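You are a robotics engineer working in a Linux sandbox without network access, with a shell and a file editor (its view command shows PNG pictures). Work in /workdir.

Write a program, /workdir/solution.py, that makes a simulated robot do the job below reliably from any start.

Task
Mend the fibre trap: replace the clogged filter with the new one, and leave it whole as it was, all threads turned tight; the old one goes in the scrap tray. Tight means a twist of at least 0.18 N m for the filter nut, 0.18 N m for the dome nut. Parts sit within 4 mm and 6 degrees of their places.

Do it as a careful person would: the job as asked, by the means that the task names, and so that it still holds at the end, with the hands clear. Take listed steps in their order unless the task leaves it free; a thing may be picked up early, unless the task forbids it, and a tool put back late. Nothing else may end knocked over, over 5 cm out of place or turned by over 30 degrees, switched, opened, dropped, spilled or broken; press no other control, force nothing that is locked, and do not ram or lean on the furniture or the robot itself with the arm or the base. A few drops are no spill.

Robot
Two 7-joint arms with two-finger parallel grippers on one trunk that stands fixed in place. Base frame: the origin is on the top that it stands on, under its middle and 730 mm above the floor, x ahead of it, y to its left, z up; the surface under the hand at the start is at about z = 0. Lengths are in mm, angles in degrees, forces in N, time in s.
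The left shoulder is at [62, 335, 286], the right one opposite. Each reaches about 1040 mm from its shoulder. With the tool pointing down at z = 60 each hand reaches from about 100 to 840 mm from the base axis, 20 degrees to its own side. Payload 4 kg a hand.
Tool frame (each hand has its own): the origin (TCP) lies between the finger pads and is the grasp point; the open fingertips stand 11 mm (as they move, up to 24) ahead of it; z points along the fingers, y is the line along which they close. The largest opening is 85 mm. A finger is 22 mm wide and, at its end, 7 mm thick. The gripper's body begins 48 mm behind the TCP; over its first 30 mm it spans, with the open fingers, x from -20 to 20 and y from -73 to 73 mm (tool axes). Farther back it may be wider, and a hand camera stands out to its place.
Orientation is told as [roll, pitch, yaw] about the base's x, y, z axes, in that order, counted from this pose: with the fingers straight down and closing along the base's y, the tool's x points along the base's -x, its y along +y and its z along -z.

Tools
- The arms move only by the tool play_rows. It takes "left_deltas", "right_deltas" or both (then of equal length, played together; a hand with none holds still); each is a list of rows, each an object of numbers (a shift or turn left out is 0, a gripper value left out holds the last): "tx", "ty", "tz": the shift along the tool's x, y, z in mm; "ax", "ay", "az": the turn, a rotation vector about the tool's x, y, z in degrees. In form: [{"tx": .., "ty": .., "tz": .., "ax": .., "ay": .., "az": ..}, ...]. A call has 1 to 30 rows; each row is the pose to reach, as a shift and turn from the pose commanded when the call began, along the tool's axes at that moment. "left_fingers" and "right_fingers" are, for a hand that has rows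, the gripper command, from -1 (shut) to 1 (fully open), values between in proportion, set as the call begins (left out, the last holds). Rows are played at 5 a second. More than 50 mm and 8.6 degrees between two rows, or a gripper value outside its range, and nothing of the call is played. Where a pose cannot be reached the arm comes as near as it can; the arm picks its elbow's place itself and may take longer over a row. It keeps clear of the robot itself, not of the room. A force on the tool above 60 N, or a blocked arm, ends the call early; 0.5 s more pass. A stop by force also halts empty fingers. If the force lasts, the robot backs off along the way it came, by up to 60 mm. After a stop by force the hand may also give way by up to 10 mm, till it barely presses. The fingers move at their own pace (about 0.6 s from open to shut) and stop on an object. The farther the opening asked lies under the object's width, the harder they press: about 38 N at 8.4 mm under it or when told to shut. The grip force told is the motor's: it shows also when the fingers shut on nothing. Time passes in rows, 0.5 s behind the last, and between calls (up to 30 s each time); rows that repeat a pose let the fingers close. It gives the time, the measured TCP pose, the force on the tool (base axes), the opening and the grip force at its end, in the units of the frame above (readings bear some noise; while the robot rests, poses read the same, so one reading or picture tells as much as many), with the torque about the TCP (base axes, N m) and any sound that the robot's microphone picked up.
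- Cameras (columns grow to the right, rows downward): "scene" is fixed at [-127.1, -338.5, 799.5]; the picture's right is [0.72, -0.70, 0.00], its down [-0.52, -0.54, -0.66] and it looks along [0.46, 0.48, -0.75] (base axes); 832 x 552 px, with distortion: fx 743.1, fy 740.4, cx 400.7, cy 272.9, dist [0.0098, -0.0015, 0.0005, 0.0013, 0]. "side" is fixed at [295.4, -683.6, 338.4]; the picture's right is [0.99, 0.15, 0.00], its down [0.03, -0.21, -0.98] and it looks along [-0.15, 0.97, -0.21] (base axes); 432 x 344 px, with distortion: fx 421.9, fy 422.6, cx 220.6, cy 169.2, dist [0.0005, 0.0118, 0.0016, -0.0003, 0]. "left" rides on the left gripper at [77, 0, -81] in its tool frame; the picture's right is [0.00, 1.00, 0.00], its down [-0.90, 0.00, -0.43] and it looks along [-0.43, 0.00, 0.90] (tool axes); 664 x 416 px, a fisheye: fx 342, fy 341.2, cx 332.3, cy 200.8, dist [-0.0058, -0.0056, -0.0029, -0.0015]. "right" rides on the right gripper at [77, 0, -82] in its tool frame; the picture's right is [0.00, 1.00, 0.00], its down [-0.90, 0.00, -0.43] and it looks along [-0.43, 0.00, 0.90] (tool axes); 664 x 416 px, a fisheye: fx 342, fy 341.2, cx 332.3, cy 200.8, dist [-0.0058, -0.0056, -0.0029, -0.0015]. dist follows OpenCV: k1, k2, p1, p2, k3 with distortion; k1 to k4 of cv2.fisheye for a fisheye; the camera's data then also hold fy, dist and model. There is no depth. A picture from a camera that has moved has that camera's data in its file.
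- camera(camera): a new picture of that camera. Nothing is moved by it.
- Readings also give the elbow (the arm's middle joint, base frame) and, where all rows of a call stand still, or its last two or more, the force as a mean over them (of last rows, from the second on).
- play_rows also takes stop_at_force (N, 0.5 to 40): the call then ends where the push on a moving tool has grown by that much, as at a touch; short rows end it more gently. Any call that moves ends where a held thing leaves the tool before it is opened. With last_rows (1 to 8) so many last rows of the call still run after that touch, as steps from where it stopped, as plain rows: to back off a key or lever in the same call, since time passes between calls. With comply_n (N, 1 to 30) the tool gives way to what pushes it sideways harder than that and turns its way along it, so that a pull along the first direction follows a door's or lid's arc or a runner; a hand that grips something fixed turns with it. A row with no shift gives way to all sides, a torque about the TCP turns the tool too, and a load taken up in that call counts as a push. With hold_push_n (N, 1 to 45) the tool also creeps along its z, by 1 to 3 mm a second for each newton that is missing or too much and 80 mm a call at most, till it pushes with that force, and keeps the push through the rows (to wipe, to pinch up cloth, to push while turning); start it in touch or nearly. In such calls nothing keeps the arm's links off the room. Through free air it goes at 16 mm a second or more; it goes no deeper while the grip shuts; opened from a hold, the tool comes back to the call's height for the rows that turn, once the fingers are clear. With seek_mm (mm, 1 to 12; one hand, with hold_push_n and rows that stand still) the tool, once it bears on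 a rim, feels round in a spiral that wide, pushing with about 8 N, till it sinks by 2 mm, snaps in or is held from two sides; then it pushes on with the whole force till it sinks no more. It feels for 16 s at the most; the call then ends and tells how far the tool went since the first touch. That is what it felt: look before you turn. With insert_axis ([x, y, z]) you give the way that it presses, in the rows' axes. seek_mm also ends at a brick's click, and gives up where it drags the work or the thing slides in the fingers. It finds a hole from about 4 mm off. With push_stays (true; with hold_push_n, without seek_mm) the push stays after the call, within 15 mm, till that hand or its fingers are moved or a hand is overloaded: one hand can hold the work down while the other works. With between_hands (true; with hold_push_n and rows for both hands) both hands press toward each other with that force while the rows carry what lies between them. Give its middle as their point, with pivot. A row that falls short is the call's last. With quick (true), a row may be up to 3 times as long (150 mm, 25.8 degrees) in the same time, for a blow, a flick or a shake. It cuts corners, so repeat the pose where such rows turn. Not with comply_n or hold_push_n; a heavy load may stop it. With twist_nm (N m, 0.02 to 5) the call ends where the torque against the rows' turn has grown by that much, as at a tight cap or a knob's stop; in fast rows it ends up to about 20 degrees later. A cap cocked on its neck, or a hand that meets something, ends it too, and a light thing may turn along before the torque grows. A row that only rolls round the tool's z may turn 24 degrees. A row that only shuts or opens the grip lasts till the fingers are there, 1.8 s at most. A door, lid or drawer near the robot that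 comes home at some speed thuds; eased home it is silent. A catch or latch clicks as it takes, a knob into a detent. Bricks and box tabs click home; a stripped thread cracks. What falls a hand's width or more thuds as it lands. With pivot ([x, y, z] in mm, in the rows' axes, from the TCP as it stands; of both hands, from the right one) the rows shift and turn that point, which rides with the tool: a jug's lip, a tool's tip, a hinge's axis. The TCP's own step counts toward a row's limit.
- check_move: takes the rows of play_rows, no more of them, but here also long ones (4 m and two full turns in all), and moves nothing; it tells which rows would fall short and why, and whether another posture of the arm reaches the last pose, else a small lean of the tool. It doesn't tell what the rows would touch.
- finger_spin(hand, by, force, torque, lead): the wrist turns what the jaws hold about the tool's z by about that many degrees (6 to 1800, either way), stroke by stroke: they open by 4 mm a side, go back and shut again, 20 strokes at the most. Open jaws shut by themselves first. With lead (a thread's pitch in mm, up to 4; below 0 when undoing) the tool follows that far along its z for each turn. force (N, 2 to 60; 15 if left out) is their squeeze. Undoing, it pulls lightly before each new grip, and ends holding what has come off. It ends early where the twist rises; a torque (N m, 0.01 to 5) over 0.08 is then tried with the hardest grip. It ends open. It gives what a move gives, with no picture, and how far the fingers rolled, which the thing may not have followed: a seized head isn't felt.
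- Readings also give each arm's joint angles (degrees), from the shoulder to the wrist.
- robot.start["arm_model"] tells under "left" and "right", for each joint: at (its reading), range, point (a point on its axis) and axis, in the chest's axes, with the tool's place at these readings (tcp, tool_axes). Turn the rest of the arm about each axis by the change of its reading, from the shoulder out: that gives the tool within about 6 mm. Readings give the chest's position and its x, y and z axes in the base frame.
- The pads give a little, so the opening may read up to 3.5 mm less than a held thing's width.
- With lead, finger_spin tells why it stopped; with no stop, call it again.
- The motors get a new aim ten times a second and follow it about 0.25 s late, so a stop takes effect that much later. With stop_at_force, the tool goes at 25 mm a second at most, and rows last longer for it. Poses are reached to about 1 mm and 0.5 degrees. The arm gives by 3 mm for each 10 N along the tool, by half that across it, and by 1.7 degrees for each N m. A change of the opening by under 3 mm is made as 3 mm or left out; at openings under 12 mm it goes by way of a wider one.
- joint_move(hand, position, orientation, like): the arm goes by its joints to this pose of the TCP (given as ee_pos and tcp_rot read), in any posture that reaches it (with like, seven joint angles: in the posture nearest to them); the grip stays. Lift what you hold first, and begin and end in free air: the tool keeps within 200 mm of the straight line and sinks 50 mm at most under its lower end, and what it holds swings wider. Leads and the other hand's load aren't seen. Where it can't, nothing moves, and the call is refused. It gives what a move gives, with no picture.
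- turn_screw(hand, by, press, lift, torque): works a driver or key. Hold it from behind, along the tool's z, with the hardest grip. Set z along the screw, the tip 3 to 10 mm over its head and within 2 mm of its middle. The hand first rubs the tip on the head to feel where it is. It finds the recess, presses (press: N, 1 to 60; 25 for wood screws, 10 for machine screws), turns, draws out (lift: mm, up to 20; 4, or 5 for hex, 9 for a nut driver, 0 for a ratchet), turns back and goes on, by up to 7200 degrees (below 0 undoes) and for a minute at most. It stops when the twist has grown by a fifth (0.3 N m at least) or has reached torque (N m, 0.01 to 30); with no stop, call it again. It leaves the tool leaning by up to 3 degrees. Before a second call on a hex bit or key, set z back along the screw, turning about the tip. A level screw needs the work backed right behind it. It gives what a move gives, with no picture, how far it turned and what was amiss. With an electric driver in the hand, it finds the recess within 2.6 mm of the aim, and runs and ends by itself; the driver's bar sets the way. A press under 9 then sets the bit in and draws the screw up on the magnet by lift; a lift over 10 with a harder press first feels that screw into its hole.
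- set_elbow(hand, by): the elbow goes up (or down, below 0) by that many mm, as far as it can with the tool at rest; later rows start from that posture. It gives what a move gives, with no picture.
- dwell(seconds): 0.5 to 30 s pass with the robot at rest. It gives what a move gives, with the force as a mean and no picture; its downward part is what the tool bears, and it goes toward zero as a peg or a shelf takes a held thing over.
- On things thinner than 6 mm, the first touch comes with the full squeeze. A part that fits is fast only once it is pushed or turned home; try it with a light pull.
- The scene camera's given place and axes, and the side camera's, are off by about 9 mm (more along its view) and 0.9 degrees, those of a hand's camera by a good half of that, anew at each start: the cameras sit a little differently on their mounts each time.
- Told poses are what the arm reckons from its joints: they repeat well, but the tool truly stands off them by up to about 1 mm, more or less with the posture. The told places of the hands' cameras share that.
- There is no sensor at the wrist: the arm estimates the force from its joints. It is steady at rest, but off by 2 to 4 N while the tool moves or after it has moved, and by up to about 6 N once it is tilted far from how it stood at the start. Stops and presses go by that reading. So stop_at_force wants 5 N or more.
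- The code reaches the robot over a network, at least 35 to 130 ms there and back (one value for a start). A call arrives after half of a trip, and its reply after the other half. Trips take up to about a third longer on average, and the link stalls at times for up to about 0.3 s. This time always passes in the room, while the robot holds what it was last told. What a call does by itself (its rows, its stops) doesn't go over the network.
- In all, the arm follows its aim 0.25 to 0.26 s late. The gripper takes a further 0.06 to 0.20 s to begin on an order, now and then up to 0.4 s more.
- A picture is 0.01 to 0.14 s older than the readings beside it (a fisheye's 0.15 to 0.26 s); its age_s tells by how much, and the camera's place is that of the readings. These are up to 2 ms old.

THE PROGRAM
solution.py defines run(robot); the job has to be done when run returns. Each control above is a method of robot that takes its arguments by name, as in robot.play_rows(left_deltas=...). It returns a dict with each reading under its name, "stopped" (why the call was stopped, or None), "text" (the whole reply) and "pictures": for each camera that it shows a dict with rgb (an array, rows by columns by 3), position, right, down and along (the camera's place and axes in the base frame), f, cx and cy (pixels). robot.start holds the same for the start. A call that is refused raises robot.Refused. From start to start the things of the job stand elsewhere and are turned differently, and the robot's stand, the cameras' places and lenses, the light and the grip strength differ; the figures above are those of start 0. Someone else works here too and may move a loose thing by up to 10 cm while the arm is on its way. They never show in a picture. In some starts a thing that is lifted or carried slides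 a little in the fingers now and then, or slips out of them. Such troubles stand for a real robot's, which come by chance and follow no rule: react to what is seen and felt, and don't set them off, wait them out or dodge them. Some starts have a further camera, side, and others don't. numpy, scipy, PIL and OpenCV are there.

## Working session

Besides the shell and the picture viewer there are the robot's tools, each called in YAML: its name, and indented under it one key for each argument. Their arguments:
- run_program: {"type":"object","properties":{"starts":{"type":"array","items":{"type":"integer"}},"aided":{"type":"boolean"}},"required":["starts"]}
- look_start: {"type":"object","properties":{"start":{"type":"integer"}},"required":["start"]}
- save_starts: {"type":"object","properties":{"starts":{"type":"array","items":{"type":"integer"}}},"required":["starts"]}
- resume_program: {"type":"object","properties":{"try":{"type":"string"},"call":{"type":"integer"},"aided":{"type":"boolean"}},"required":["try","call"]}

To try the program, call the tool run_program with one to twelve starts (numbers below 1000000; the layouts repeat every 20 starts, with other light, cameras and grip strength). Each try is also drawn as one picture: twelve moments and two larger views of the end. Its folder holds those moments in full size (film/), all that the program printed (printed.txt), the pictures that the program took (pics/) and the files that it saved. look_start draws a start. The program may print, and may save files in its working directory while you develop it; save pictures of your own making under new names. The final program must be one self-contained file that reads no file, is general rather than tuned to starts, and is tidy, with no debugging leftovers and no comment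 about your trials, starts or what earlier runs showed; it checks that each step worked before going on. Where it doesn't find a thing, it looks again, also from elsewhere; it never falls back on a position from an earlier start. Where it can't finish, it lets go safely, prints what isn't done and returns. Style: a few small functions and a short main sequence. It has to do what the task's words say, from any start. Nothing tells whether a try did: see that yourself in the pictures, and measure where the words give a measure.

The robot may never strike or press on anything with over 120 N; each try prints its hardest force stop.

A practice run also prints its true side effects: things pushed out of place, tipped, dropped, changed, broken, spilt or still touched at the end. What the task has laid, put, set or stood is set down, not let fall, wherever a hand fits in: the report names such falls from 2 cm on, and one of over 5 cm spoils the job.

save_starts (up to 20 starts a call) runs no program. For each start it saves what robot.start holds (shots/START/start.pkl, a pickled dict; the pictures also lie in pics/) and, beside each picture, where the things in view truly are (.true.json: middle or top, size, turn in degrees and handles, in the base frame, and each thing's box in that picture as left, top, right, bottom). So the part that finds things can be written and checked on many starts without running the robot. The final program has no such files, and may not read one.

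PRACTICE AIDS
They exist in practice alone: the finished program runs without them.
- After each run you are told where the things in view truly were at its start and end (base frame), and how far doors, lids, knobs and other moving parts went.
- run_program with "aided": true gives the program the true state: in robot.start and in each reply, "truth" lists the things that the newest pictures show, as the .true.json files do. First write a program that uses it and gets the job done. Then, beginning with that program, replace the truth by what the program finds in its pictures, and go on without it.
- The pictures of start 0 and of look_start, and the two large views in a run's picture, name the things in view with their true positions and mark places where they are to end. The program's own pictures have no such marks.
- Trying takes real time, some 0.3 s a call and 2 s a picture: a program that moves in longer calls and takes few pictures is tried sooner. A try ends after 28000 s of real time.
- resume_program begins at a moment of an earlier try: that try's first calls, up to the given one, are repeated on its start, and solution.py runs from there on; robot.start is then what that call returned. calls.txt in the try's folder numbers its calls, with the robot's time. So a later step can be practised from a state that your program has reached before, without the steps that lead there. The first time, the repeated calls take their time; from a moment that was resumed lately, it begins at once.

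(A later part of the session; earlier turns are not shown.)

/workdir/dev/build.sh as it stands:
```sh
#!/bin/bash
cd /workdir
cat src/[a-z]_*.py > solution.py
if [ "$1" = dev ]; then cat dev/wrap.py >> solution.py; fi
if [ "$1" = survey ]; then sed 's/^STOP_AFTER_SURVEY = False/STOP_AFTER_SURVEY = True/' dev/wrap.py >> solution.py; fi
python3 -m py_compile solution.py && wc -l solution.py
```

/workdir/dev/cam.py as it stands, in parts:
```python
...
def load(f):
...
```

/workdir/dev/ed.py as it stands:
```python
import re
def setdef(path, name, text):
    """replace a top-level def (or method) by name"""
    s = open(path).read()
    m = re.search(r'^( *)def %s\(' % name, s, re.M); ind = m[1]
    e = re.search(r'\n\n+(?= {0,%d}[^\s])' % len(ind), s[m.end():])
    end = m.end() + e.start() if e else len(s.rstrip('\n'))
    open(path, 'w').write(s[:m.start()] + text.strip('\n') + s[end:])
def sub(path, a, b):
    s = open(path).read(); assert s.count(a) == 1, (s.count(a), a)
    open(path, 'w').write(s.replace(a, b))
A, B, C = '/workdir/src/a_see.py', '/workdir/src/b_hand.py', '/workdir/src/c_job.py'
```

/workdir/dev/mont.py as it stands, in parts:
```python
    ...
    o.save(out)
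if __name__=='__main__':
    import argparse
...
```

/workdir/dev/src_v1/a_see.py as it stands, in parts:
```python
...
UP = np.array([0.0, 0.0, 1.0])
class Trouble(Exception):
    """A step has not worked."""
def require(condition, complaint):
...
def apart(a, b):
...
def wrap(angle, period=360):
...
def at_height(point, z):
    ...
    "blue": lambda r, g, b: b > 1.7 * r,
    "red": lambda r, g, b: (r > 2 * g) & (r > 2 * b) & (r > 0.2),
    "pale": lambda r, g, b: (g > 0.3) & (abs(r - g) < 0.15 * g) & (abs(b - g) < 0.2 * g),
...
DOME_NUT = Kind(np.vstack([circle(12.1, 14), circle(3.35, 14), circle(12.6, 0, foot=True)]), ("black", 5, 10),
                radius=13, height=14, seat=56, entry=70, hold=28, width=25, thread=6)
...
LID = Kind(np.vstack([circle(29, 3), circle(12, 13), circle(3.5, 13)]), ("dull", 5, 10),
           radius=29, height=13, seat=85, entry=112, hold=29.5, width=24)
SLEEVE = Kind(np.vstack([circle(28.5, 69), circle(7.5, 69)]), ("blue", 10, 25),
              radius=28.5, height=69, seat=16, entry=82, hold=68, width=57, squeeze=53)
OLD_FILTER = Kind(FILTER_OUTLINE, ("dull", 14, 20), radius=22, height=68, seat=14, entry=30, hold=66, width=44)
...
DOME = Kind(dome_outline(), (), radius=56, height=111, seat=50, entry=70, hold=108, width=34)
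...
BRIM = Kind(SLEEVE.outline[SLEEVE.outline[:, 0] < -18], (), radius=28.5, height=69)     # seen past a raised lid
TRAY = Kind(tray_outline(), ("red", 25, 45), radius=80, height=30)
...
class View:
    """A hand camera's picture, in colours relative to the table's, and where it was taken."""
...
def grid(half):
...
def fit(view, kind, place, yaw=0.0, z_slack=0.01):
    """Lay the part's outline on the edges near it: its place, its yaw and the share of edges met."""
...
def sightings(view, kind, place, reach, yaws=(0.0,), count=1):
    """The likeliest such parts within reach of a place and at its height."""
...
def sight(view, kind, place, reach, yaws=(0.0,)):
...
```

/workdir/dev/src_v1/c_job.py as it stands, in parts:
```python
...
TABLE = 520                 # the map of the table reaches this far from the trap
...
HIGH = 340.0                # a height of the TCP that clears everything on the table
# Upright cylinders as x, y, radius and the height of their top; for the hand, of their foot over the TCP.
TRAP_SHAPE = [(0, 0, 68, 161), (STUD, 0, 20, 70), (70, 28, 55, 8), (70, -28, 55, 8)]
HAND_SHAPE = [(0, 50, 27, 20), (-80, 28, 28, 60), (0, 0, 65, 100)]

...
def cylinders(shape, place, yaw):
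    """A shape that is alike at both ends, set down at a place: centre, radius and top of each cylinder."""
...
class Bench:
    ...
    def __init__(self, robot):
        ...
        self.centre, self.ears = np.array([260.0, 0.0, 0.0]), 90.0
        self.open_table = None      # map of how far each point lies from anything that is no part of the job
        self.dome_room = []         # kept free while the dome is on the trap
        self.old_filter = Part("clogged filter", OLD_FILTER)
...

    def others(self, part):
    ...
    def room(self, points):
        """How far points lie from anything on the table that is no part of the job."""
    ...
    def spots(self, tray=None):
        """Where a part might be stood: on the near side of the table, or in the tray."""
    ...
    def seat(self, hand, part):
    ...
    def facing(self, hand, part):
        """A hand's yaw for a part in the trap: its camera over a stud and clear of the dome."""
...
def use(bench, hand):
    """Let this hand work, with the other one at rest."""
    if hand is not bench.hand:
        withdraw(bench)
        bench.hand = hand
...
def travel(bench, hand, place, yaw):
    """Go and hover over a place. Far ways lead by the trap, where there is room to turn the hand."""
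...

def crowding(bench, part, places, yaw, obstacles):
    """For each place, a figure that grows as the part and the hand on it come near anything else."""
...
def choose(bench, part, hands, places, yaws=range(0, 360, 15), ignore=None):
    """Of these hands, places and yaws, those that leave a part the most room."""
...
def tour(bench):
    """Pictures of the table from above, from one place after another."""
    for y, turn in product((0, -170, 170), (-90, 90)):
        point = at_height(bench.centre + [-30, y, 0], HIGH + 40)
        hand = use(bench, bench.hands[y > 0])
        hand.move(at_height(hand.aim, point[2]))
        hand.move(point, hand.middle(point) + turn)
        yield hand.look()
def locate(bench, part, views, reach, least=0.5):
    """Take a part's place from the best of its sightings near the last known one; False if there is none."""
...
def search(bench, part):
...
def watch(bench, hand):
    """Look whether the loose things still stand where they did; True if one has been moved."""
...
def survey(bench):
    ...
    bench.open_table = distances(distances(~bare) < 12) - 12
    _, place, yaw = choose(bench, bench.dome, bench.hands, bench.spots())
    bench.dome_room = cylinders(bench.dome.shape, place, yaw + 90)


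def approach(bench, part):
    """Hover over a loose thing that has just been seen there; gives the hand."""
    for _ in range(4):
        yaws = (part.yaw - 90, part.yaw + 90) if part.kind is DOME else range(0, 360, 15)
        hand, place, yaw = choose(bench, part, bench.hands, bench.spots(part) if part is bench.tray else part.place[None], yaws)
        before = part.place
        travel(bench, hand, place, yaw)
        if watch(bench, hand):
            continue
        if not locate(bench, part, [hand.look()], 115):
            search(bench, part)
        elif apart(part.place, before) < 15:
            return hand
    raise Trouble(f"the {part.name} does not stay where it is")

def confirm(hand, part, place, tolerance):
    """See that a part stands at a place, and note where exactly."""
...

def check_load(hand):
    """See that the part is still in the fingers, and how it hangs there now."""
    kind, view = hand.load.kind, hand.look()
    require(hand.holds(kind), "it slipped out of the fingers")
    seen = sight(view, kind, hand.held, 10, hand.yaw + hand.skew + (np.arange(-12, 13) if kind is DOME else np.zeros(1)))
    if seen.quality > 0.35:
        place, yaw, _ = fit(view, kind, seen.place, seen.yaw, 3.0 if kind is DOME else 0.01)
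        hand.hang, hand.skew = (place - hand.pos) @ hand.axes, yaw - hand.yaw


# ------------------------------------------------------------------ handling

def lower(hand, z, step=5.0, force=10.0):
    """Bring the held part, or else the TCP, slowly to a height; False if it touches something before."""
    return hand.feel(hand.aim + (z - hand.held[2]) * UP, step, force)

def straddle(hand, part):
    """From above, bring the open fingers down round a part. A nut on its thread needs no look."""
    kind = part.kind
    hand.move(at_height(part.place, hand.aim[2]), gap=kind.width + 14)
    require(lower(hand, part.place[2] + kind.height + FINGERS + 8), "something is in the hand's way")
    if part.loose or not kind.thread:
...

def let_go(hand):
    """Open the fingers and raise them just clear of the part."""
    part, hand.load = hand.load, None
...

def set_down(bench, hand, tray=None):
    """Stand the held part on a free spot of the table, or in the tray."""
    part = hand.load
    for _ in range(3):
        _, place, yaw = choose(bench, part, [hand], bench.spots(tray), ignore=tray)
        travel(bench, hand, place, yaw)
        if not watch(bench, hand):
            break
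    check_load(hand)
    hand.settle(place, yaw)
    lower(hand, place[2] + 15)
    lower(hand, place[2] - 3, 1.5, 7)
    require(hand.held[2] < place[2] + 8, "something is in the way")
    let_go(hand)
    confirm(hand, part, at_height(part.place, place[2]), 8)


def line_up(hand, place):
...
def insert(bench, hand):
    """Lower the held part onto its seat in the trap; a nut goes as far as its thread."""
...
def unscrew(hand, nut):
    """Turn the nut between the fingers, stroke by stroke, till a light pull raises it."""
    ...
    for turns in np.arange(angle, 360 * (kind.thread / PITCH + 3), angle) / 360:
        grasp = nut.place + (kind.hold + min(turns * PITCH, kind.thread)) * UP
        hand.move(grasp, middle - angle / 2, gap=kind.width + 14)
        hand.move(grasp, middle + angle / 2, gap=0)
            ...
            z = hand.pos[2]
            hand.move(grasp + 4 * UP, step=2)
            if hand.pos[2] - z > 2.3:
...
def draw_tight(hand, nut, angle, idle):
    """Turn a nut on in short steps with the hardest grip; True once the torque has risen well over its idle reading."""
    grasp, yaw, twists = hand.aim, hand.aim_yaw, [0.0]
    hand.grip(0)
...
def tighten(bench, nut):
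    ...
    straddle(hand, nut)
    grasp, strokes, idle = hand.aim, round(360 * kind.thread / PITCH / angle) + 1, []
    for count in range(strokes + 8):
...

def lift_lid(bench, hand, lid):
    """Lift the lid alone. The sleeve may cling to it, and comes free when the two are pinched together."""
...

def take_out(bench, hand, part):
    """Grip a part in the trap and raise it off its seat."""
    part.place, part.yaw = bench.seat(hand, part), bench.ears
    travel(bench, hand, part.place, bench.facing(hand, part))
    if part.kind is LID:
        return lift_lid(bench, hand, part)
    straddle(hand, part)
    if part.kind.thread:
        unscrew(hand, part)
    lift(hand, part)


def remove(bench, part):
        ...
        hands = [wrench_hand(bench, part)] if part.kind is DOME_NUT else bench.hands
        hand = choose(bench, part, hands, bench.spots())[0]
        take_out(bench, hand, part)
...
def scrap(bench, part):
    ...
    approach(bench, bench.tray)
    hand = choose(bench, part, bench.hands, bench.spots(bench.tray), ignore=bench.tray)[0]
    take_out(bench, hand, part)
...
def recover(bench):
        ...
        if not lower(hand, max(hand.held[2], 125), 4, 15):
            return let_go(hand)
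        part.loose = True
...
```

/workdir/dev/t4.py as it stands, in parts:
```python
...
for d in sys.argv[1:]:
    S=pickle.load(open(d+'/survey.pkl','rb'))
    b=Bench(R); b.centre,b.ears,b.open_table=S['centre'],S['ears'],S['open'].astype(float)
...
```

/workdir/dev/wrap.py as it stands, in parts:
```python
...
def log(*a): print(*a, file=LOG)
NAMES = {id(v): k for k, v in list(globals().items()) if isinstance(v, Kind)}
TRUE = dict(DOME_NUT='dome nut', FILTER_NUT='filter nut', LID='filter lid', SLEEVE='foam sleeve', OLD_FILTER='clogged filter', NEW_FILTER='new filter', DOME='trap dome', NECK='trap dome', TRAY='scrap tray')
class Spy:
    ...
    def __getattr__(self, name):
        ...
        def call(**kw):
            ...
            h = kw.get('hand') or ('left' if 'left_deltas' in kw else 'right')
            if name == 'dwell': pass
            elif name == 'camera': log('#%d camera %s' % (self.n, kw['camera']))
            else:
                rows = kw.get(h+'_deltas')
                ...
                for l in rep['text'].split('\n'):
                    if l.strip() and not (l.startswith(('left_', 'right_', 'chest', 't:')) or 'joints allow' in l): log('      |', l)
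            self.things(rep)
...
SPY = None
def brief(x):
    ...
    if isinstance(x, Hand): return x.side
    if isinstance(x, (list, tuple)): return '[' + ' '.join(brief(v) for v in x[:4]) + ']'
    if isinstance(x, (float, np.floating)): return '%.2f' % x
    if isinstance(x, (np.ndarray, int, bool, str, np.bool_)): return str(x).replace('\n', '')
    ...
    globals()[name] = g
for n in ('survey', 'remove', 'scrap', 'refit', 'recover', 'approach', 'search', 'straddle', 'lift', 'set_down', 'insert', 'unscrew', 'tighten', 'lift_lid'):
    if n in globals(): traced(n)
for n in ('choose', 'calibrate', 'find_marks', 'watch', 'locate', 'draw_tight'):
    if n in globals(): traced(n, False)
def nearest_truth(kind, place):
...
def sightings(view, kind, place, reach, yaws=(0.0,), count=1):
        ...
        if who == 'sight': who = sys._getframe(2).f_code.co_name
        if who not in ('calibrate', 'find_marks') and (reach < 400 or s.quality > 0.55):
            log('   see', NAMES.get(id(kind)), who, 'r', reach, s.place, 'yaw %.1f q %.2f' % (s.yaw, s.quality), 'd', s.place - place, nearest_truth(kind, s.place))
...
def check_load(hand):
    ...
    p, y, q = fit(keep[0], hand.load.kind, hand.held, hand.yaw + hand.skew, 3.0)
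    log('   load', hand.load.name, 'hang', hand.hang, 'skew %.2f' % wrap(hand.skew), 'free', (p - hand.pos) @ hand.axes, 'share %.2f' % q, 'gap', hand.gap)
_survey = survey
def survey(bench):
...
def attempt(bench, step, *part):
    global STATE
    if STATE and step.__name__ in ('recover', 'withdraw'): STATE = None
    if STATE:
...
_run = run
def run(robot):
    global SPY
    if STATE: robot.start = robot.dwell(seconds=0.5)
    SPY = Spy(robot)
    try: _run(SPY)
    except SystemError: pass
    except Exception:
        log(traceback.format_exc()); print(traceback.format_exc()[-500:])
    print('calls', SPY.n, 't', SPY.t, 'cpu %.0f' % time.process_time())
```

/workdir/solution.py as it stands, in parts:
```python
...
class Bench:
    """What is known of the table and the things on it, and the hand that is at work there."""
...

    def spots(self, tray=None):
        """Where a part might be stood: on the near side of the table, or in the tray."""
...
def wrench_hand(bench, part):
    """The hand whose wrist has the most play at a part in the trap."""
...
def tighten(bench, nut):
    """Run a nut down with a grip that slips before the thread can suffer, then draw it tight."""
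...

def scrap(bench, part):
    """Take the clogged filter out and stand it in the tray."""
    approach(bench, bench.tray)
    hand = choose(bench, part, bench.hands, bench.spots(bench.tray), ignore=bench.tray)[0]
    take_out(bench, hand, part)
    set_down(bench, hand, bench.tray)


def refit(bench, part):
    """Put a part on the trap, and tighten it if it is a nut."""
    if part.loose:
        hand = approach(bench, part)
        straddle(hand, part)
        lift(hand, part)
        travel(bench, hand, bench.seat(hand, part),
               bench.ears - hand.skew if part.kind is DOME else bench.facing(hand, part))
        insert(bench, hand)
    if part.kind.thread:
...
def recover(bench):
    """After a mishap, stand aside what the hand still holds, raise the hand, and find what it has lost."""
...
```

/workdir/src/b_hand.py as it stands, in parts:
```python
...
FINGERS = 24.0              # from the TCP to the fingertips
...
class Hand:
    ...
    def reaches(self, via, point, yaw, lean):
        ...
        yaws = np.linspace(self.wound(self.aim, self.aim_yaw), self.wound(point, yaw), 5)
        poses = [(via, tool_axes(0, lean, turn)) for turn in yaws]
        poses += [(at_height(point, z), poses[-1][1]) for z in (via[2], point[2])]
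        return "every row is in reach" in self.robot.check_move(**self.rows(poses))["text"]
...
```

```bash
cd /workdir && python3 - <<'E'
import sys; sys.path.insert(0,'dev')
from ed import *
sub(A,'''(r > 2 * g) & (r > 2 * b) & (r > 0.2)''','''(r > 1.35 * g) & (g < 1.3 * b + 0.03) & (r > 0.15)''')
sub(A,'''hold=68, width=57, squeeze=53)''','''hold=68, width=57, squeeze=53.5)''')
sub(C,'''        self.open_table = None      # map of how far each point lies from anything that is no part of the job
''','''        self.open_table = np.zeros(2 * [2 * TABLE + 1])     # the room round each point, the job's things aside
''')
setdef(C,'withdraw','''def cross(bench, goal):
    """Go over a place at a height that clears what stands on the way; gives the height for hovering."""
    hand = bench.hand
    height = max(215.0, hand.load.kind.hold + 140 if hand.load else 0)
    z = height if bench.room(np.linspace(hand.aim, goal, 30)).min() > 15 else height + 130
    for point in (at_height(hand.aim, z), at_height(goal, z)):
        if norm(point - hand.aim) > 3:
            hand.move(point)
    return height


def rise(bench):
    """Bring the working hand high over the trap, upright."""
    cross(bench, bench.centre)
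    bench.hand.lean = 0.0
    bench.hand.move(at_height(bench.centre, HIGH))


def withdraw(bench):
    if bench.hand:
        rise(bench)
        bench.hand.rest()
        bench.hand = None''')
setdef(C,'travel','''def travel(bench, hand, place, yaw, lean=0.0):
    """Go and hover over a place. Far ways lead by the trap, where there is room to turn the hand."""
    use(bench, hand)
    if apart(place, hand.aim) > 130 or abs(wrap(yaw - hand.aim_yaw)) > 10 or lean != hand.lean:
        cross(bench, bench.centre)
        if abs(hand.swivel) > 40 and not hand.load:
            rise(bench)
            hand.swing(hand.aim, yaw)
        hand.lean = lean
        hand.move(hand.aim, yaw)
    hand.move(at_height(place, cross(bench, place)), yaw)''')
setdef(C,'crowding','''def crowding(bench, part, places, yaw, lean, obstacles):
    """For each place, a figure that grows as the part and the hand on it come near anything else."""
    kind, axes = part.kind, tool_axes(0, lean, yaw)
    shape = [(axes @ [x, y * side, -z] + (kind.hold - FINGERS) * UP, radius) for side in (-1, 1)
             for x, y, radius, z in HAND_SHAPE + [(0, kind.width / 2 + 14, 14, 0)]]
    shape += [(centre, radius) for centre, radius, _ in cylinders(part.shape, 0 * UP, yaw + 90)]
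    gaps = []
    for foot, radius in shape:
        gaps.append(bench.room(places + foot) - radius)
        gaps += [apart(places + foot, centre) - radius - size for centre, size, top in obstacles if top > foot[2] - 15]
    return np.exp(-np.array(gaps) / 12).sum(0)''')
sub(C,'''# Upright cylinders as x, y, radius and the height of their top; for the hand, of their foot over the TCP.
''','''# Upright cylinders as x, y, radius and the height of their top; for the hand, of their foot over the fingertips.
''')
sub(C,'''HAND_SHAPE = [(0, 50, 27, 20), (-80, 28, 28, 60), (0, 0, 65, 100)]''','''HAND_SHAPE = [(0, 50, 27, 44), (80, 28, 28, 84), (0, 0, 65, 124)]''')
setdef(C,'choose','''def stances(bench, part, hands, places, yaws=range(0, 360, 15), leans=(0,), ignore=None):
    """Ways to hold a part at one of some places, as hand, place, yaw and lean; those with the most room first."""
    obstacles = cylinders(TRAP_SHAPE, bench.centre, bench.ears)
    obstacles += [(axis, 75, math.inf) for axis in (0 * UP, *(hand.shoulder for hand in bench.hands))]
    obstacles += [c for p in bench.others(part) if p is not ignore for c in cylinders(p.shape, p.place, p.yaw)]
    obstacles += bench.dome_room if part.kind is DOME_NUT else []
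    aside, options = apart(places, places.mean(0)), []
    for hand, yaw, lean in product(hands, yaws, leans):
        out = apart(places, hand.shoulder)
        margin = np.minimum(out - NEAREST, hand.farthest(215) - out)
        wrist = np.maximum(abs(wrap(yaw - hand.middle(places))),
                           abs(hand.wound(places, yaw) - hand.middle(bench.centre)))
        cost = (crowding(bench, part, places, yaw, lean, obstacles) + np.exp(-margin / 25) + 0.05 * (wrist / 90) ** 2
                + 0.3 * (aside / (aside.max() + 1)) ** 2 + 0.1 * (hand is not bench.hand) + abs(lean) / 10)
        cost[(margin < 0) | (wrist > 140)] = math.inf
        if cost.min() < math.inf:
            options.append((cost.min(), hand, places[cost.argmin()], yaw, lean))
    require(options, f"the {part.name} is out of reach")
    return [option[1:] for option in sorted(options, key=lambda option: option[0])]


def go_to_best(bench, part, options):
    """Hover in the first stance from which the arm can go down to the part's height; gives that stance."""
    for hand, place, yaw, lean in options:
        if use(bench, hand).reaches(at_height(bench.centre, 215), place + part.kind.hold * UP, yaw, lean):
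            travel(bench, hand, place, yaw, lean)
            return hand, place, yaw
    raise Trouble(f"the {part.name} is out of reach")''')
sub(C,'''    """Pictures of the table from above, from one place after another."""
''','''    """Pictures of the table from above, from one place after another."""
    if bench.hand:
        rise(bench)
''')
sub(C,'''    _, place, yaw = choose(bench, bench.dome, bench.hands, bench.spots())
''','''    _, place, yaw, _ = stances(bench, bench.dome, bench.hands, bench.spots())[0]
''')
setdef(C,'approach','''def approach(bench, part):
    """Hover over a loose thing that has just been seen there; gives the hand."""
    for _ in range(4):
        before = part.place
        places = bench.spots(part) if part is bench.tray else before[None]
        yaws = (part.yaw - 90, part.yaw + 90) if part.kind is DOME else range(0, 360, 15)
        hand, _, _ = go_to_best(bench, part, stances(bench, part, bench.hands, places, yaws, (0, -20, 20)))
        if watch(bench, hand):
            continue
        if not locate(bench, part, [hand.look()], 115):
            search(bench, part)
        elif apart(part.place, before) < 15:
            return hand
    raise Trouble(f"the {part.name} does not stay where it is")''')
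setdef(C,'check_load','''def check_load(hand):
    """See that the part is still in the fingers, and how it hangs there now; a tall one may have slid far."""
    kind, view = hand.load.kind, hand.look()
    require(hand.holds(kind), "it slipped out of the fingers")
    yaws = hand.yaw + hand.skew + (np.arange(-12, 13, 2) if kind is DOME else np.zeros(1))
    drops = range(-4, 25, 4) if kind.height > 50 else [0]
    seen = max((sight(view, kind, hand.held - drop * UP, 8, yaws) for drop in drops), key=lambda s: s.quality)
    require(seen.quality > 0.3 or not kind.squeeze, "it slipped out of the fingers")
    if seen.quality > 0.35:
        place, yaw, _ = fit(view, kind, seen.place, seen.yaw, 3.0 if kind.height > 50 else 0.01)
        if abs(place[2] - hand.held[2]) < 4 and kind is not DOME:
            place = sight(view, kind, hand.held, 8).place
        hand.hang, hand.skew = (place - hand.pos) @ hand.axes, yaw - hand.yaw''')
sub(C,'''    hand.move(at_height(part.place, hand.aim[2]), gap=kind.width + 14)
''','''    hand.move(hand.aim + at_height(part.place - hand.held, 0), gap=kind.width + 14)
''')
sub(C,'''"""Bring the held part, or else the TCP, slowly to a height;''','''"""Bring the held part, or else the fingers, slowly to a height;''')
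setdef(C,'lift','''def grasp(hand, part):
    hand.grip(part.kind.squeeze)
    require(hand.holds(part.kind), f"the fingers have missed the {part.name}")
    hand.hang, hand.skew = (part.place - hand.pos) @ hand.axes, part.yaw - hand.yaw
    hand.load = part


def lift(hand, part):
    """Raise the grasped part. If it slides far in the fingers, put it back and take a new grip."""
    z = part.place[2]
    for tries in range(3):
        goal = z + 25 if part.loose else max(part.kind.entry, z) + 10
        require(lower(hand, goal, 4, 15), f"the {part.name} sticks")
        check_load(hand)
        if hand.held[2] > goal - 6 or tries == 2:
            break
        lower(hand, z - 3, 1.5, 7)
        if hand.held[2] < z + 5:
            let_go(hand, z)
            straddle(hand, part)
            grasp(hand, part)
    part.loose = True''')
setdef(C,'let_go','''def let_go(hand, z):
    """Leave the held part standing at a height, and raise the fingers just clear of it."""
    part = hand.load
    part.place, part.yaw, hand.load = at_height(hand.held, z), hand.yaw + hand.skew, None
    hand.grip(part.kind.width + 14)
    hand.move(hand.aim + max(z + part.kind.height + FINGERS + 12 - hand.held[2], 5) * UP, step=10)''')
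setdef(C,'set_down','''def set_down(bench, hand, tray=None):
    """Stand the held part on a free spot of the table, or in the tray."""
    part = hand.load
    for _ in range(3):
        options = stances(bench, part, [hand], bench.spots(tray), leans=[hand.lean], ignore=tray)
        _, place, yaw = go_to_best(bench, part, options)
        if not watch(bench, hand):
            break
    check_load(hand)
    hand.settle(place, yaw)
    lower(hand, place[2] + 20)
    lower(hand, place[2] - 3, 1.5, 7)
    if hand.held[2] > place[2] + 8:
        check_load(hand)
    require(hand.held[2] < place[2] + 10, "something is in the way")
    let_go(hand, place[2])
    confirm(hand, part, part.place, 8)''')
sub(C,'''            let_go(hand)
            part.loose = False''','''            let_go(hand, seat[2])
            part.loose = False''')
setdef(C,'lift_lid','''def free_lid(hand, lid):
    """Raise the grasped lid on the rod till the sleeve, which may cling to it, is seen to stay behind."""
    for height, angle in 3 * [(6, 5), (6, 7), (14, 7), (14, 8)]:
        require(lower(hand, LID.seat + height, 3, 15), "the lid sticks")
        hand.rock(angle)
        require(lower(hand, LID.seat + 22, 3, 15), "the lid sticks")
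        place = at_height(hand.marks[2], SLEEVE.seat)
        seen = sight(hand.look(), BRIM, place, 3, [hand.yaw])
        if seen.quality > 0.4 and apart(seen.place, place) < 2.5:
            return
    raise Trouble("the sleeve clings to the lid")''')
setdef(C,'take_out','''def take_out(bench, hand, part):
    """Grip a part in the trap and raise it off its seat."""
    part.place, part.yaw = bench.seat(hand, part), bench.ears
    travel(bench, hand, part.place, bench.facing(hand, part))
    straddle(hand, part)
    if part.kind.thread:
        unscrew(hand, part)
    grasp(hand, part)
    if part.kind is LID:
        free_lid(hand, part)
    lift(hand, part)''')
sub(C,'''hand = choose(bench, part, hands, bench.spots())[0]''','''hand = stances(bench, part, hands, bench.spots())[0][0]''')
sub(C,'''hand = choose(bench, part, bench.hands, bench.spots(bench.tray), ignore=bench.tray)[0]''','''hand = stances(bench, part, bench.hands, bench.spots(bench.tray), ignore=bench.tray)[0][0]''')
sub(C,'''        straddle(hand, part)
        lift(hand, part)
        travel(bench, hand, bench.seat(hand, part),
               bench.ears - hand.skew if part.kind is DOME else bench.facing(hand, part))''','''        straddle(hand, part)
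        grasp(hand, part)
        lift(hand, part)
        yaw = bench.ears - hand.skew if part.kind is DOME else bench.facing(hand, part)
        travel(bench, hand, bench.seat(hand, part), yaw, hand.lean)''')
sub(C,'''            return let_go(hand)''','''            return let_go(hand, hand.held[2])''')
s=open(C).read()
s=s.replace('grasp = nut.place + (kind','point = nut.place + (kind').replace('hand.move(grasp,','hand.move(point,').replace('hand.move(grasp +','hand.move(point +').replace('    grasp, yaw, twists','    point, yaw, twists').replace('    grasp, strokes, idle','    point, strokes, idle')
open(C,'w').write(s)
E
grep -n "grasp" src/c_job.py
```

```text
307:def grasp(hand, part):
315:    """Raise the grasped part. If it slides far in the fingers, put it back and take a new grip."""
327:            grasp(hand, part)
447:    """Raise the grasped lid on the rod till the sleeve, which may cling to it, is seen to stay behind."""
466:    grasp(hand, part)
494:        grasp(hand, part)
```

```bash
cd /workdir && python3 - <<'E'
import sys; sys.path.insert(0,'dev')
from ed import *
sub(B,'''        poses = [(via, tool_axes(0, lean, turn)) for turn in yaws]
''','''        poses = [(via, self.aim_axes)] + [(via, tool_axes(0, lean, turn)) for turn in yaws]
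''')
sub(C,'''    hand.move(at_height(place, cross(bench, place)), yaw)''','''    height = cross(bench, place)
    hand.move(at_height(place, height), yaw)''')
sub(C,'''def approach(bench, part):''','''def approach(bench, part, hands):''')
sub(C,'''stances(bench, part, bench.hands, places, yaws, (0, -20, 20))''','''stances(bench, part, hands, places, yaws, (0, -20, 20))''')
sub(C,'''    if hand.held[2] > place[2] + 8:
        check_load(hand)
    require(hand.held[2] < place[2] + 10, "something is in the way")
''','''    if hand.held[2] > place[2] + 8:
        check_load(hand)
    if hand.held[2] > place[2] + 10:
        bench.block(place)
        raise Trouble("something is in the way")
''')
sub(C,'''    def spots(self, tray=None):''','''    def block(self, place):
        self.open_table = np.minimum(self.open_table, apart(self.centre + grid(TABLE), place) - 20)

    def spots(self, tray=None):''')
setdef(C,'remove','''def fetch(bench, part, hands):
    """Pick up a loose part; gives the hand."""
    hand = approach(bench, part, hands)
    straddle(hand, part)
    grasp(hand, part)
    lift(hand, part)
    return hand


def remove(bench, part):
    """Take a part off the trap and stand it aside."""
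    if not part.loose:
        hands = [wrench_hand(bench, part)] if part.kind is DOME_NUT else bench.hands
        hand = stances(bench, part, hands, bench.spots())[0][0]
        take_out(bench, hand, part)
        set_down(bench, hand)''')
setdef(C,'scrap','''def scrap(bench, part):
    """Take the clogged filter out and stand it in the tray."""
    approach(bench, bench.tray, bench.hands)
    hand = stances(bench, part, bench.hands, bench.spots(bench.tray), ignore=bench.tray)[0][0]
    if part.loose:
        fetch(bench, part, [hand])
    else:
        take_out(bench, hand, part)
    set_down(bench, hand, bench.tray)''')
setdef(C,'refit','''def refit(bench, part):
    """Put a part on the trap, and tighten it if it is a nut."""
    if part.loose:
        hand = fetch(bench, part, bench.hands)
        yaw = bench.ears - hand.skew if part.kind is DOME else bench.facing(hand, part)
        travel(bench, hand, bench.seat(hand, part), yaw, hand.lean)
        insert(bench, hand)
    if part.kind.thread:
        tighten(bench, part)''')
setdef(C,'attempt','''def leave(bench):
    """Let down whatever the hand still holds till it rests, and withdraw."""
    hand = bench.hand
    if hand and hand.load:
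        lower(hand, -25, 2, 7)
        let_go(hand, hand.held[2])
    withdraw(bench)


def attempt(bench, step, *part):
    """Do a step, with fresh tries after a mishap; False if it can't be done."""
    for tries in range(5):
        try:
            if tries:
                recover(bench)
            step(bench, *part)
            return True
        except (Trouble, bench.hands[0].robot.Refused) as trouble:
            print(f"{step.__name__}: {trouble}")
    return False''')
setdef(C,'run','''def run(robot):
    bench = Bench(robot)
    steps = [(survey,), *((remove, part) for part in bench.covers), (scrap, bench.old_filter),
             *((refit, part) for part in (bench.new_filter, *reversed(bench.covers)))]
    while steps and attempt(bench, *steps[0]):
        steps.pop(0)
    if steps:
        attempt(bench, recover)
    attempt(bench, leave)
    left = [f"{step[0].__name__} the {step[1].name}" for step in steps if step[1:]]
    print("Not done: " + ", ".join(left) if left else "The trap is mended.")''')
W='/workdir/dev/wrap.py'
sub(W,"'tighten', 'lift_lid')","'tighten', 'free_lid')")
sub(W,"('choose', 'calibrate'","('go_to_best', 'calibrate'")
sub(W,"step.__name__ in ('recover', 'withdraw')","step.__name__ in ('recover', 'leave')")
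sub(W,"            if name == 'dwell': pass\n","            if name == 'dwell': pass\n            elif name == 'check_move': pass\n")
sub(W,"if l.strip() and not (l.startswith(('left_', 'right_', 'chest', 't:')) or 'joints allow' in l)","if l.strip() and not (l.startswith(('left_', 'right_', 'chest', 't:')) or 'joints allow' in l or 'every row is in' in l)")
sub(W,"    if isinstance(x, (list, tuple)): return '[' + ' '.join(brief(v) for v in x[:4]) + ']'\n","    if isinstance(x, (list, tuple)): return '[' + ' '.join(brief(v) for v in x[:(1 if len(x) > 4 else 4)]) + ']'\n")
sub(W,"if who not in ('calibrate', 'find_marks') and","if who not in ('calibrate', 'find_marks', '<genexpr>') and")
sub(W,"""    log('   load', hand.load.name, 'hang', hand.hang, 'skew %.2f' % wrap(hand.skew), 'free', (p - hand.pos) @ hand.axes, 'share %.2f' % q, 'gap', hand.gap)""",
"""    log('   load', hand.load.name, 'hang', hand.hang, 'skew %.2f' % wrap(hand.skew), 'share %.2f' % q, 'gap', hand.gap, nearest_truth(hand.load.kind, hand.held))""")
sub(W,"NECK='trap dome',","NECK='trap dome', BRIM='foam sleeve',")
E
cat > dev/z5.py <<'E'
def free_lid(hand, lid):
    log('>> free_lid')
    def check():
        require(lower(hand, LID.seat + 22, 3, 15), "the lid sticks")
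        place = at_height(hand.marks[2], SLEEVE.seat)
        seen = sight(hand.look(), BRIM, place, 3, [hand.yaw])
        z = [t for t in SPY.truth if t['name'] == 'foam sleeve'][0]['foot_top_z'][0]
        log('CHECK', SPY.n, hand.side, 'z', z, 'q %.2f off %.1f' % (seen.quality, apart(seen.place, place)), place, hand.yaw)
        return z < 20
    if check(): return
    for height, angle in 3 * [(6, 5), (6, 7), (14, 7), (14, 8)]:
        require(lower(hand, LID.seat + height, 3, 15), "the lid sticks")
        log('ROCK', height, angle)
        hand.rock(angle)
        if check(): return
    raise Trouble("the sleeve clings to the lid")
E
dev/build.sh dev && cat dev/z5.py >> solution.py && python3 -m pyflakes solution.py 2>/dev/null | head
cat > dev/t5.py <<'E'
import sys,json,pickle,glob,re
import numpy as np
from PIL import Image
exec(open('/workdir/src/a_see.py').read())
def load(f,mount):
    d=json.load(open(f.replace('.png','.json'))); d['rgb']=np.array(Image.open(f).convert('RGB')); return View(d,mount)
if __name__=='__main__':
  for run in sorted(glob.glob('/workdir/runs/033_start*')):
    S=pickle.load(open(run+'/survey.pkl','rb')); P=S['tray'][0]; out=[]
    for f in sorted(glob.glob(run+'/pics/*.png')):
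        n=int(f.split('/')[-1][:3]); side=f.split('_')[-1][:-4]
        if side not in('left','right') or n==0: continue
        v=load(f,S['mounts'][side=='right'])
        if n<62 and v.eye[2]>380 or n>62 and apart(v.eye,P)<110 and v.eye[2]>280:
            s=list(sightings(v,TRAY,at_height(S['centre'],0) if n<62 else P,400 if n<62 else 115,np.arange(-90,90,10.),1))[0]
            out.append('%.2f%s'%(s.quality,'' if apart(s.place,P)<5 else '!%d'%apart(s.place,P)))
    print(run[-2:],' '.join(out[:24]))
E
python3 dev/t5.py
```

```text
1154 solution.py
40 0.49!16 0.82 0.81 0.85 0.06!630 0.79 0.31!13 0.12!280 0.82 0.25!64 0.25!64 0.25!62 0.23!71 0.23!71
41 0.75 0.86 0.84 0.84 0.15!624 0.84 0.32 0.15!15 0.85 0.31 0.30
42 0.87 0.87 0.82 0.91 0.07!510 0.82 0.90 0.22 0.81 0.09!107 0.08!107
43 0.84 0.90 0.88 0.93 0.06!467 0.92 0.93 0.22!27 0.83
44 0.93 0.94 0.92 0.93 0.10!537 0.90 0.90 0.10!92 0.93 0.11!91 0.11!92 0.34 0.35
45 0.49 0.83 0.81 0.85 0.08!649 0.84 0.24!68 0.11!95 0.85 0.25 0.26
47 0.61!18 0.79 0.80 0.80 0.04!631 0.81 0.26!25 0.08!50 0.80 0.85 0.85 0.61 0.60
48 0.80 0.85 0.82 0.83 0.14!562 0.56!15 0.84 0.11!337 0.82 0.28 0.29 0.86 0.86 0.87 0.87 0.87 0.88 0.88 0.87 0.86 0.87 0.87 0.87 0.87
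49 0.95 0.63 0.93 0.93 0.08!460 0.93 0.88!6 0.13!33 0.89 0.26 0.26
50 0.84 0.87 0.78 0.87 0.04!452 0.81 0.21!13 0.13!106 0.84 0.37 0.37
51 0.73 0.92 0.91 0.91 0.08!543 0.91 0.91 0.13!248 0.93 0.31!11 0.31!11
52 0.89 0.68 0.87 0.89 0.15!446 0.81 0.91 0.09!82 0.46 0.23 0.23 0.33 0.33 0.33 0.33 0.33 0.33 0.33 0.33 0.33 0.33 0.33 0.33 0.34
```

```bash
cd /workdir && dev/build.sh dev && cat dev/z5.py >> solution.py && python3 -m py_compile solution.py && python3 - <<'E'
import ast,builtins
src=open('/workdir/solution.py').read(); t=ast.parse(src)
names={n.id for n in ast.walk(t) if isinstance(n,ast.Name) and isinstance(n.ctx,ast.Load)}
defs={n.id for n in ast.walk(t) if isinstance(n,ast.Name) and isinstance(n.ctx,ast.Store)}|{n.name for n in ast.walk(t) if isinstance(n,(ast.FunctionDef,ast.ClassDef))}|{a.arg for n in ast.walk(t) if isinstance(n,ast.arguments) for a in n.args+n.kwonlyargs+[x for x in (n.vararg,n.kwarg) if x]}|{(a.asname or a.name).split('.')[0] for n in ast.walk(t) if isinstance(n,(ast.Import,ast.ImportFrom)) for a in n.names}|{n.name for n in ast.walk(t) if isinstance(n,ast.ExceptHandler)}
print('undefined:',names-defs-set(dir(builtins)))
E
grep -n "choose\|let_go(" src/c_job.py; sed -n '/^def straddle/,/^def line_up/p' src/c_job.py
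```

```text
1154 solution.py
undefined: set()
329:            let_go(hand, z)
335:def let_go(hand, z):
360:    let_go(hand, place[2])
384:            let_go(hand, seat[2])
526:            return let_go(hand, hand.held[2])
545:        let_go(hand, hand.held[2])
def straddle(hand, part):
    """From above, bring the open fingers down round a part. A nut on its thread needs no look."""
    kind = part.kind
    hand.move(hand.aim + at_height(part.place - hand.held, 0), gap=kind.width + 14)
    require(lower(hand, part.place[2] + kind.height + FINGERS + 8), "something is in the hand's way")
    if part.loose or not kind.thread:
        confirm(hand, part, part.place, 7)
    yaw = hand.aim_yaw + wrap(part.yaw + 90 - hand.aim_yaw, 180) * (kind is DOME)
    hand.settle(part.place, yaw)
    require(lower(hand, part.place[2] + kind.hold, 3), "something is in the fingers' way")
    hand.settle(part.place, yaw)


def grasp(hand, part):
    hand.grip(part.kind.squeeze)
    require(hand.holds(part.kind), f"the fingers have missed the {part.name}")
    hand.hang, hand.skew = (part.place - hand.pos) @ hand.axes, part.yaw - hand.yaw
    hand.load = part


def lift(hand, part):
    """Raise the grasped part. If it slides far in the fingers, put it back and take a new grip."""
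    z = part.place[2]
    for tries in range(3):
        goal = z + 25 if part.loose else max(part.kind.entry, z) + 10
        require(lower(hand, goal, 4, 15), f"the {part.name} sticks")
        check_load(hand)
        if hand.held[2] > goal - 6 or tries == 2:
            break
        lower(hand, z - 3, 1.5, 7)
        if hand.held[2] < z + 5:
            let_go(hand, z)
            straddle(hand, part)
            grasp(hand, part)
    part.loose = True


def let_go(hand, z):
    """Leave the held part standing at a height, and raise the fingers just clear of it."""
    part = hand.load
    part.place, part.yaw, hand.load = at_height(hand.held, z), hand.yaw + hand.skew, None
    hand.grip(part.kind.width + 14)
    hand.move(hand.aim + max(z + part.kind.height + FINGERS + 12 - hand.held[2], 5) * UP, step=10)


def set_down(bench, hand, tray=None):
    """Stand the held part on a free spot of the table, or in the tray."""
    part = hand.load
    for _ in range(3):
        options = stances(bench, part, [hand], bench.spots(tray), leans=[hand.lean], ignore=tray)
        _, place, yaw = go_to_best(bench, part, options)
        if not watch(bench, hand):
            break
    check_load(hand)
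    hand.settle(place, yaw)
    lower(hand, place[2] + 20)
    lower(hand, place[2] - 3, 1.5, 7)
    if hand.held[2] > place[2] + 8:
        check_load(hand)
    if hand.held[2] > place[2] + 10:
        bench.block(place)
        raise Trouble("something is in the way")
    let_go(hand, place[2])
    confirm(hand, part, part.place, 8)


def line_up(hand, place):
```

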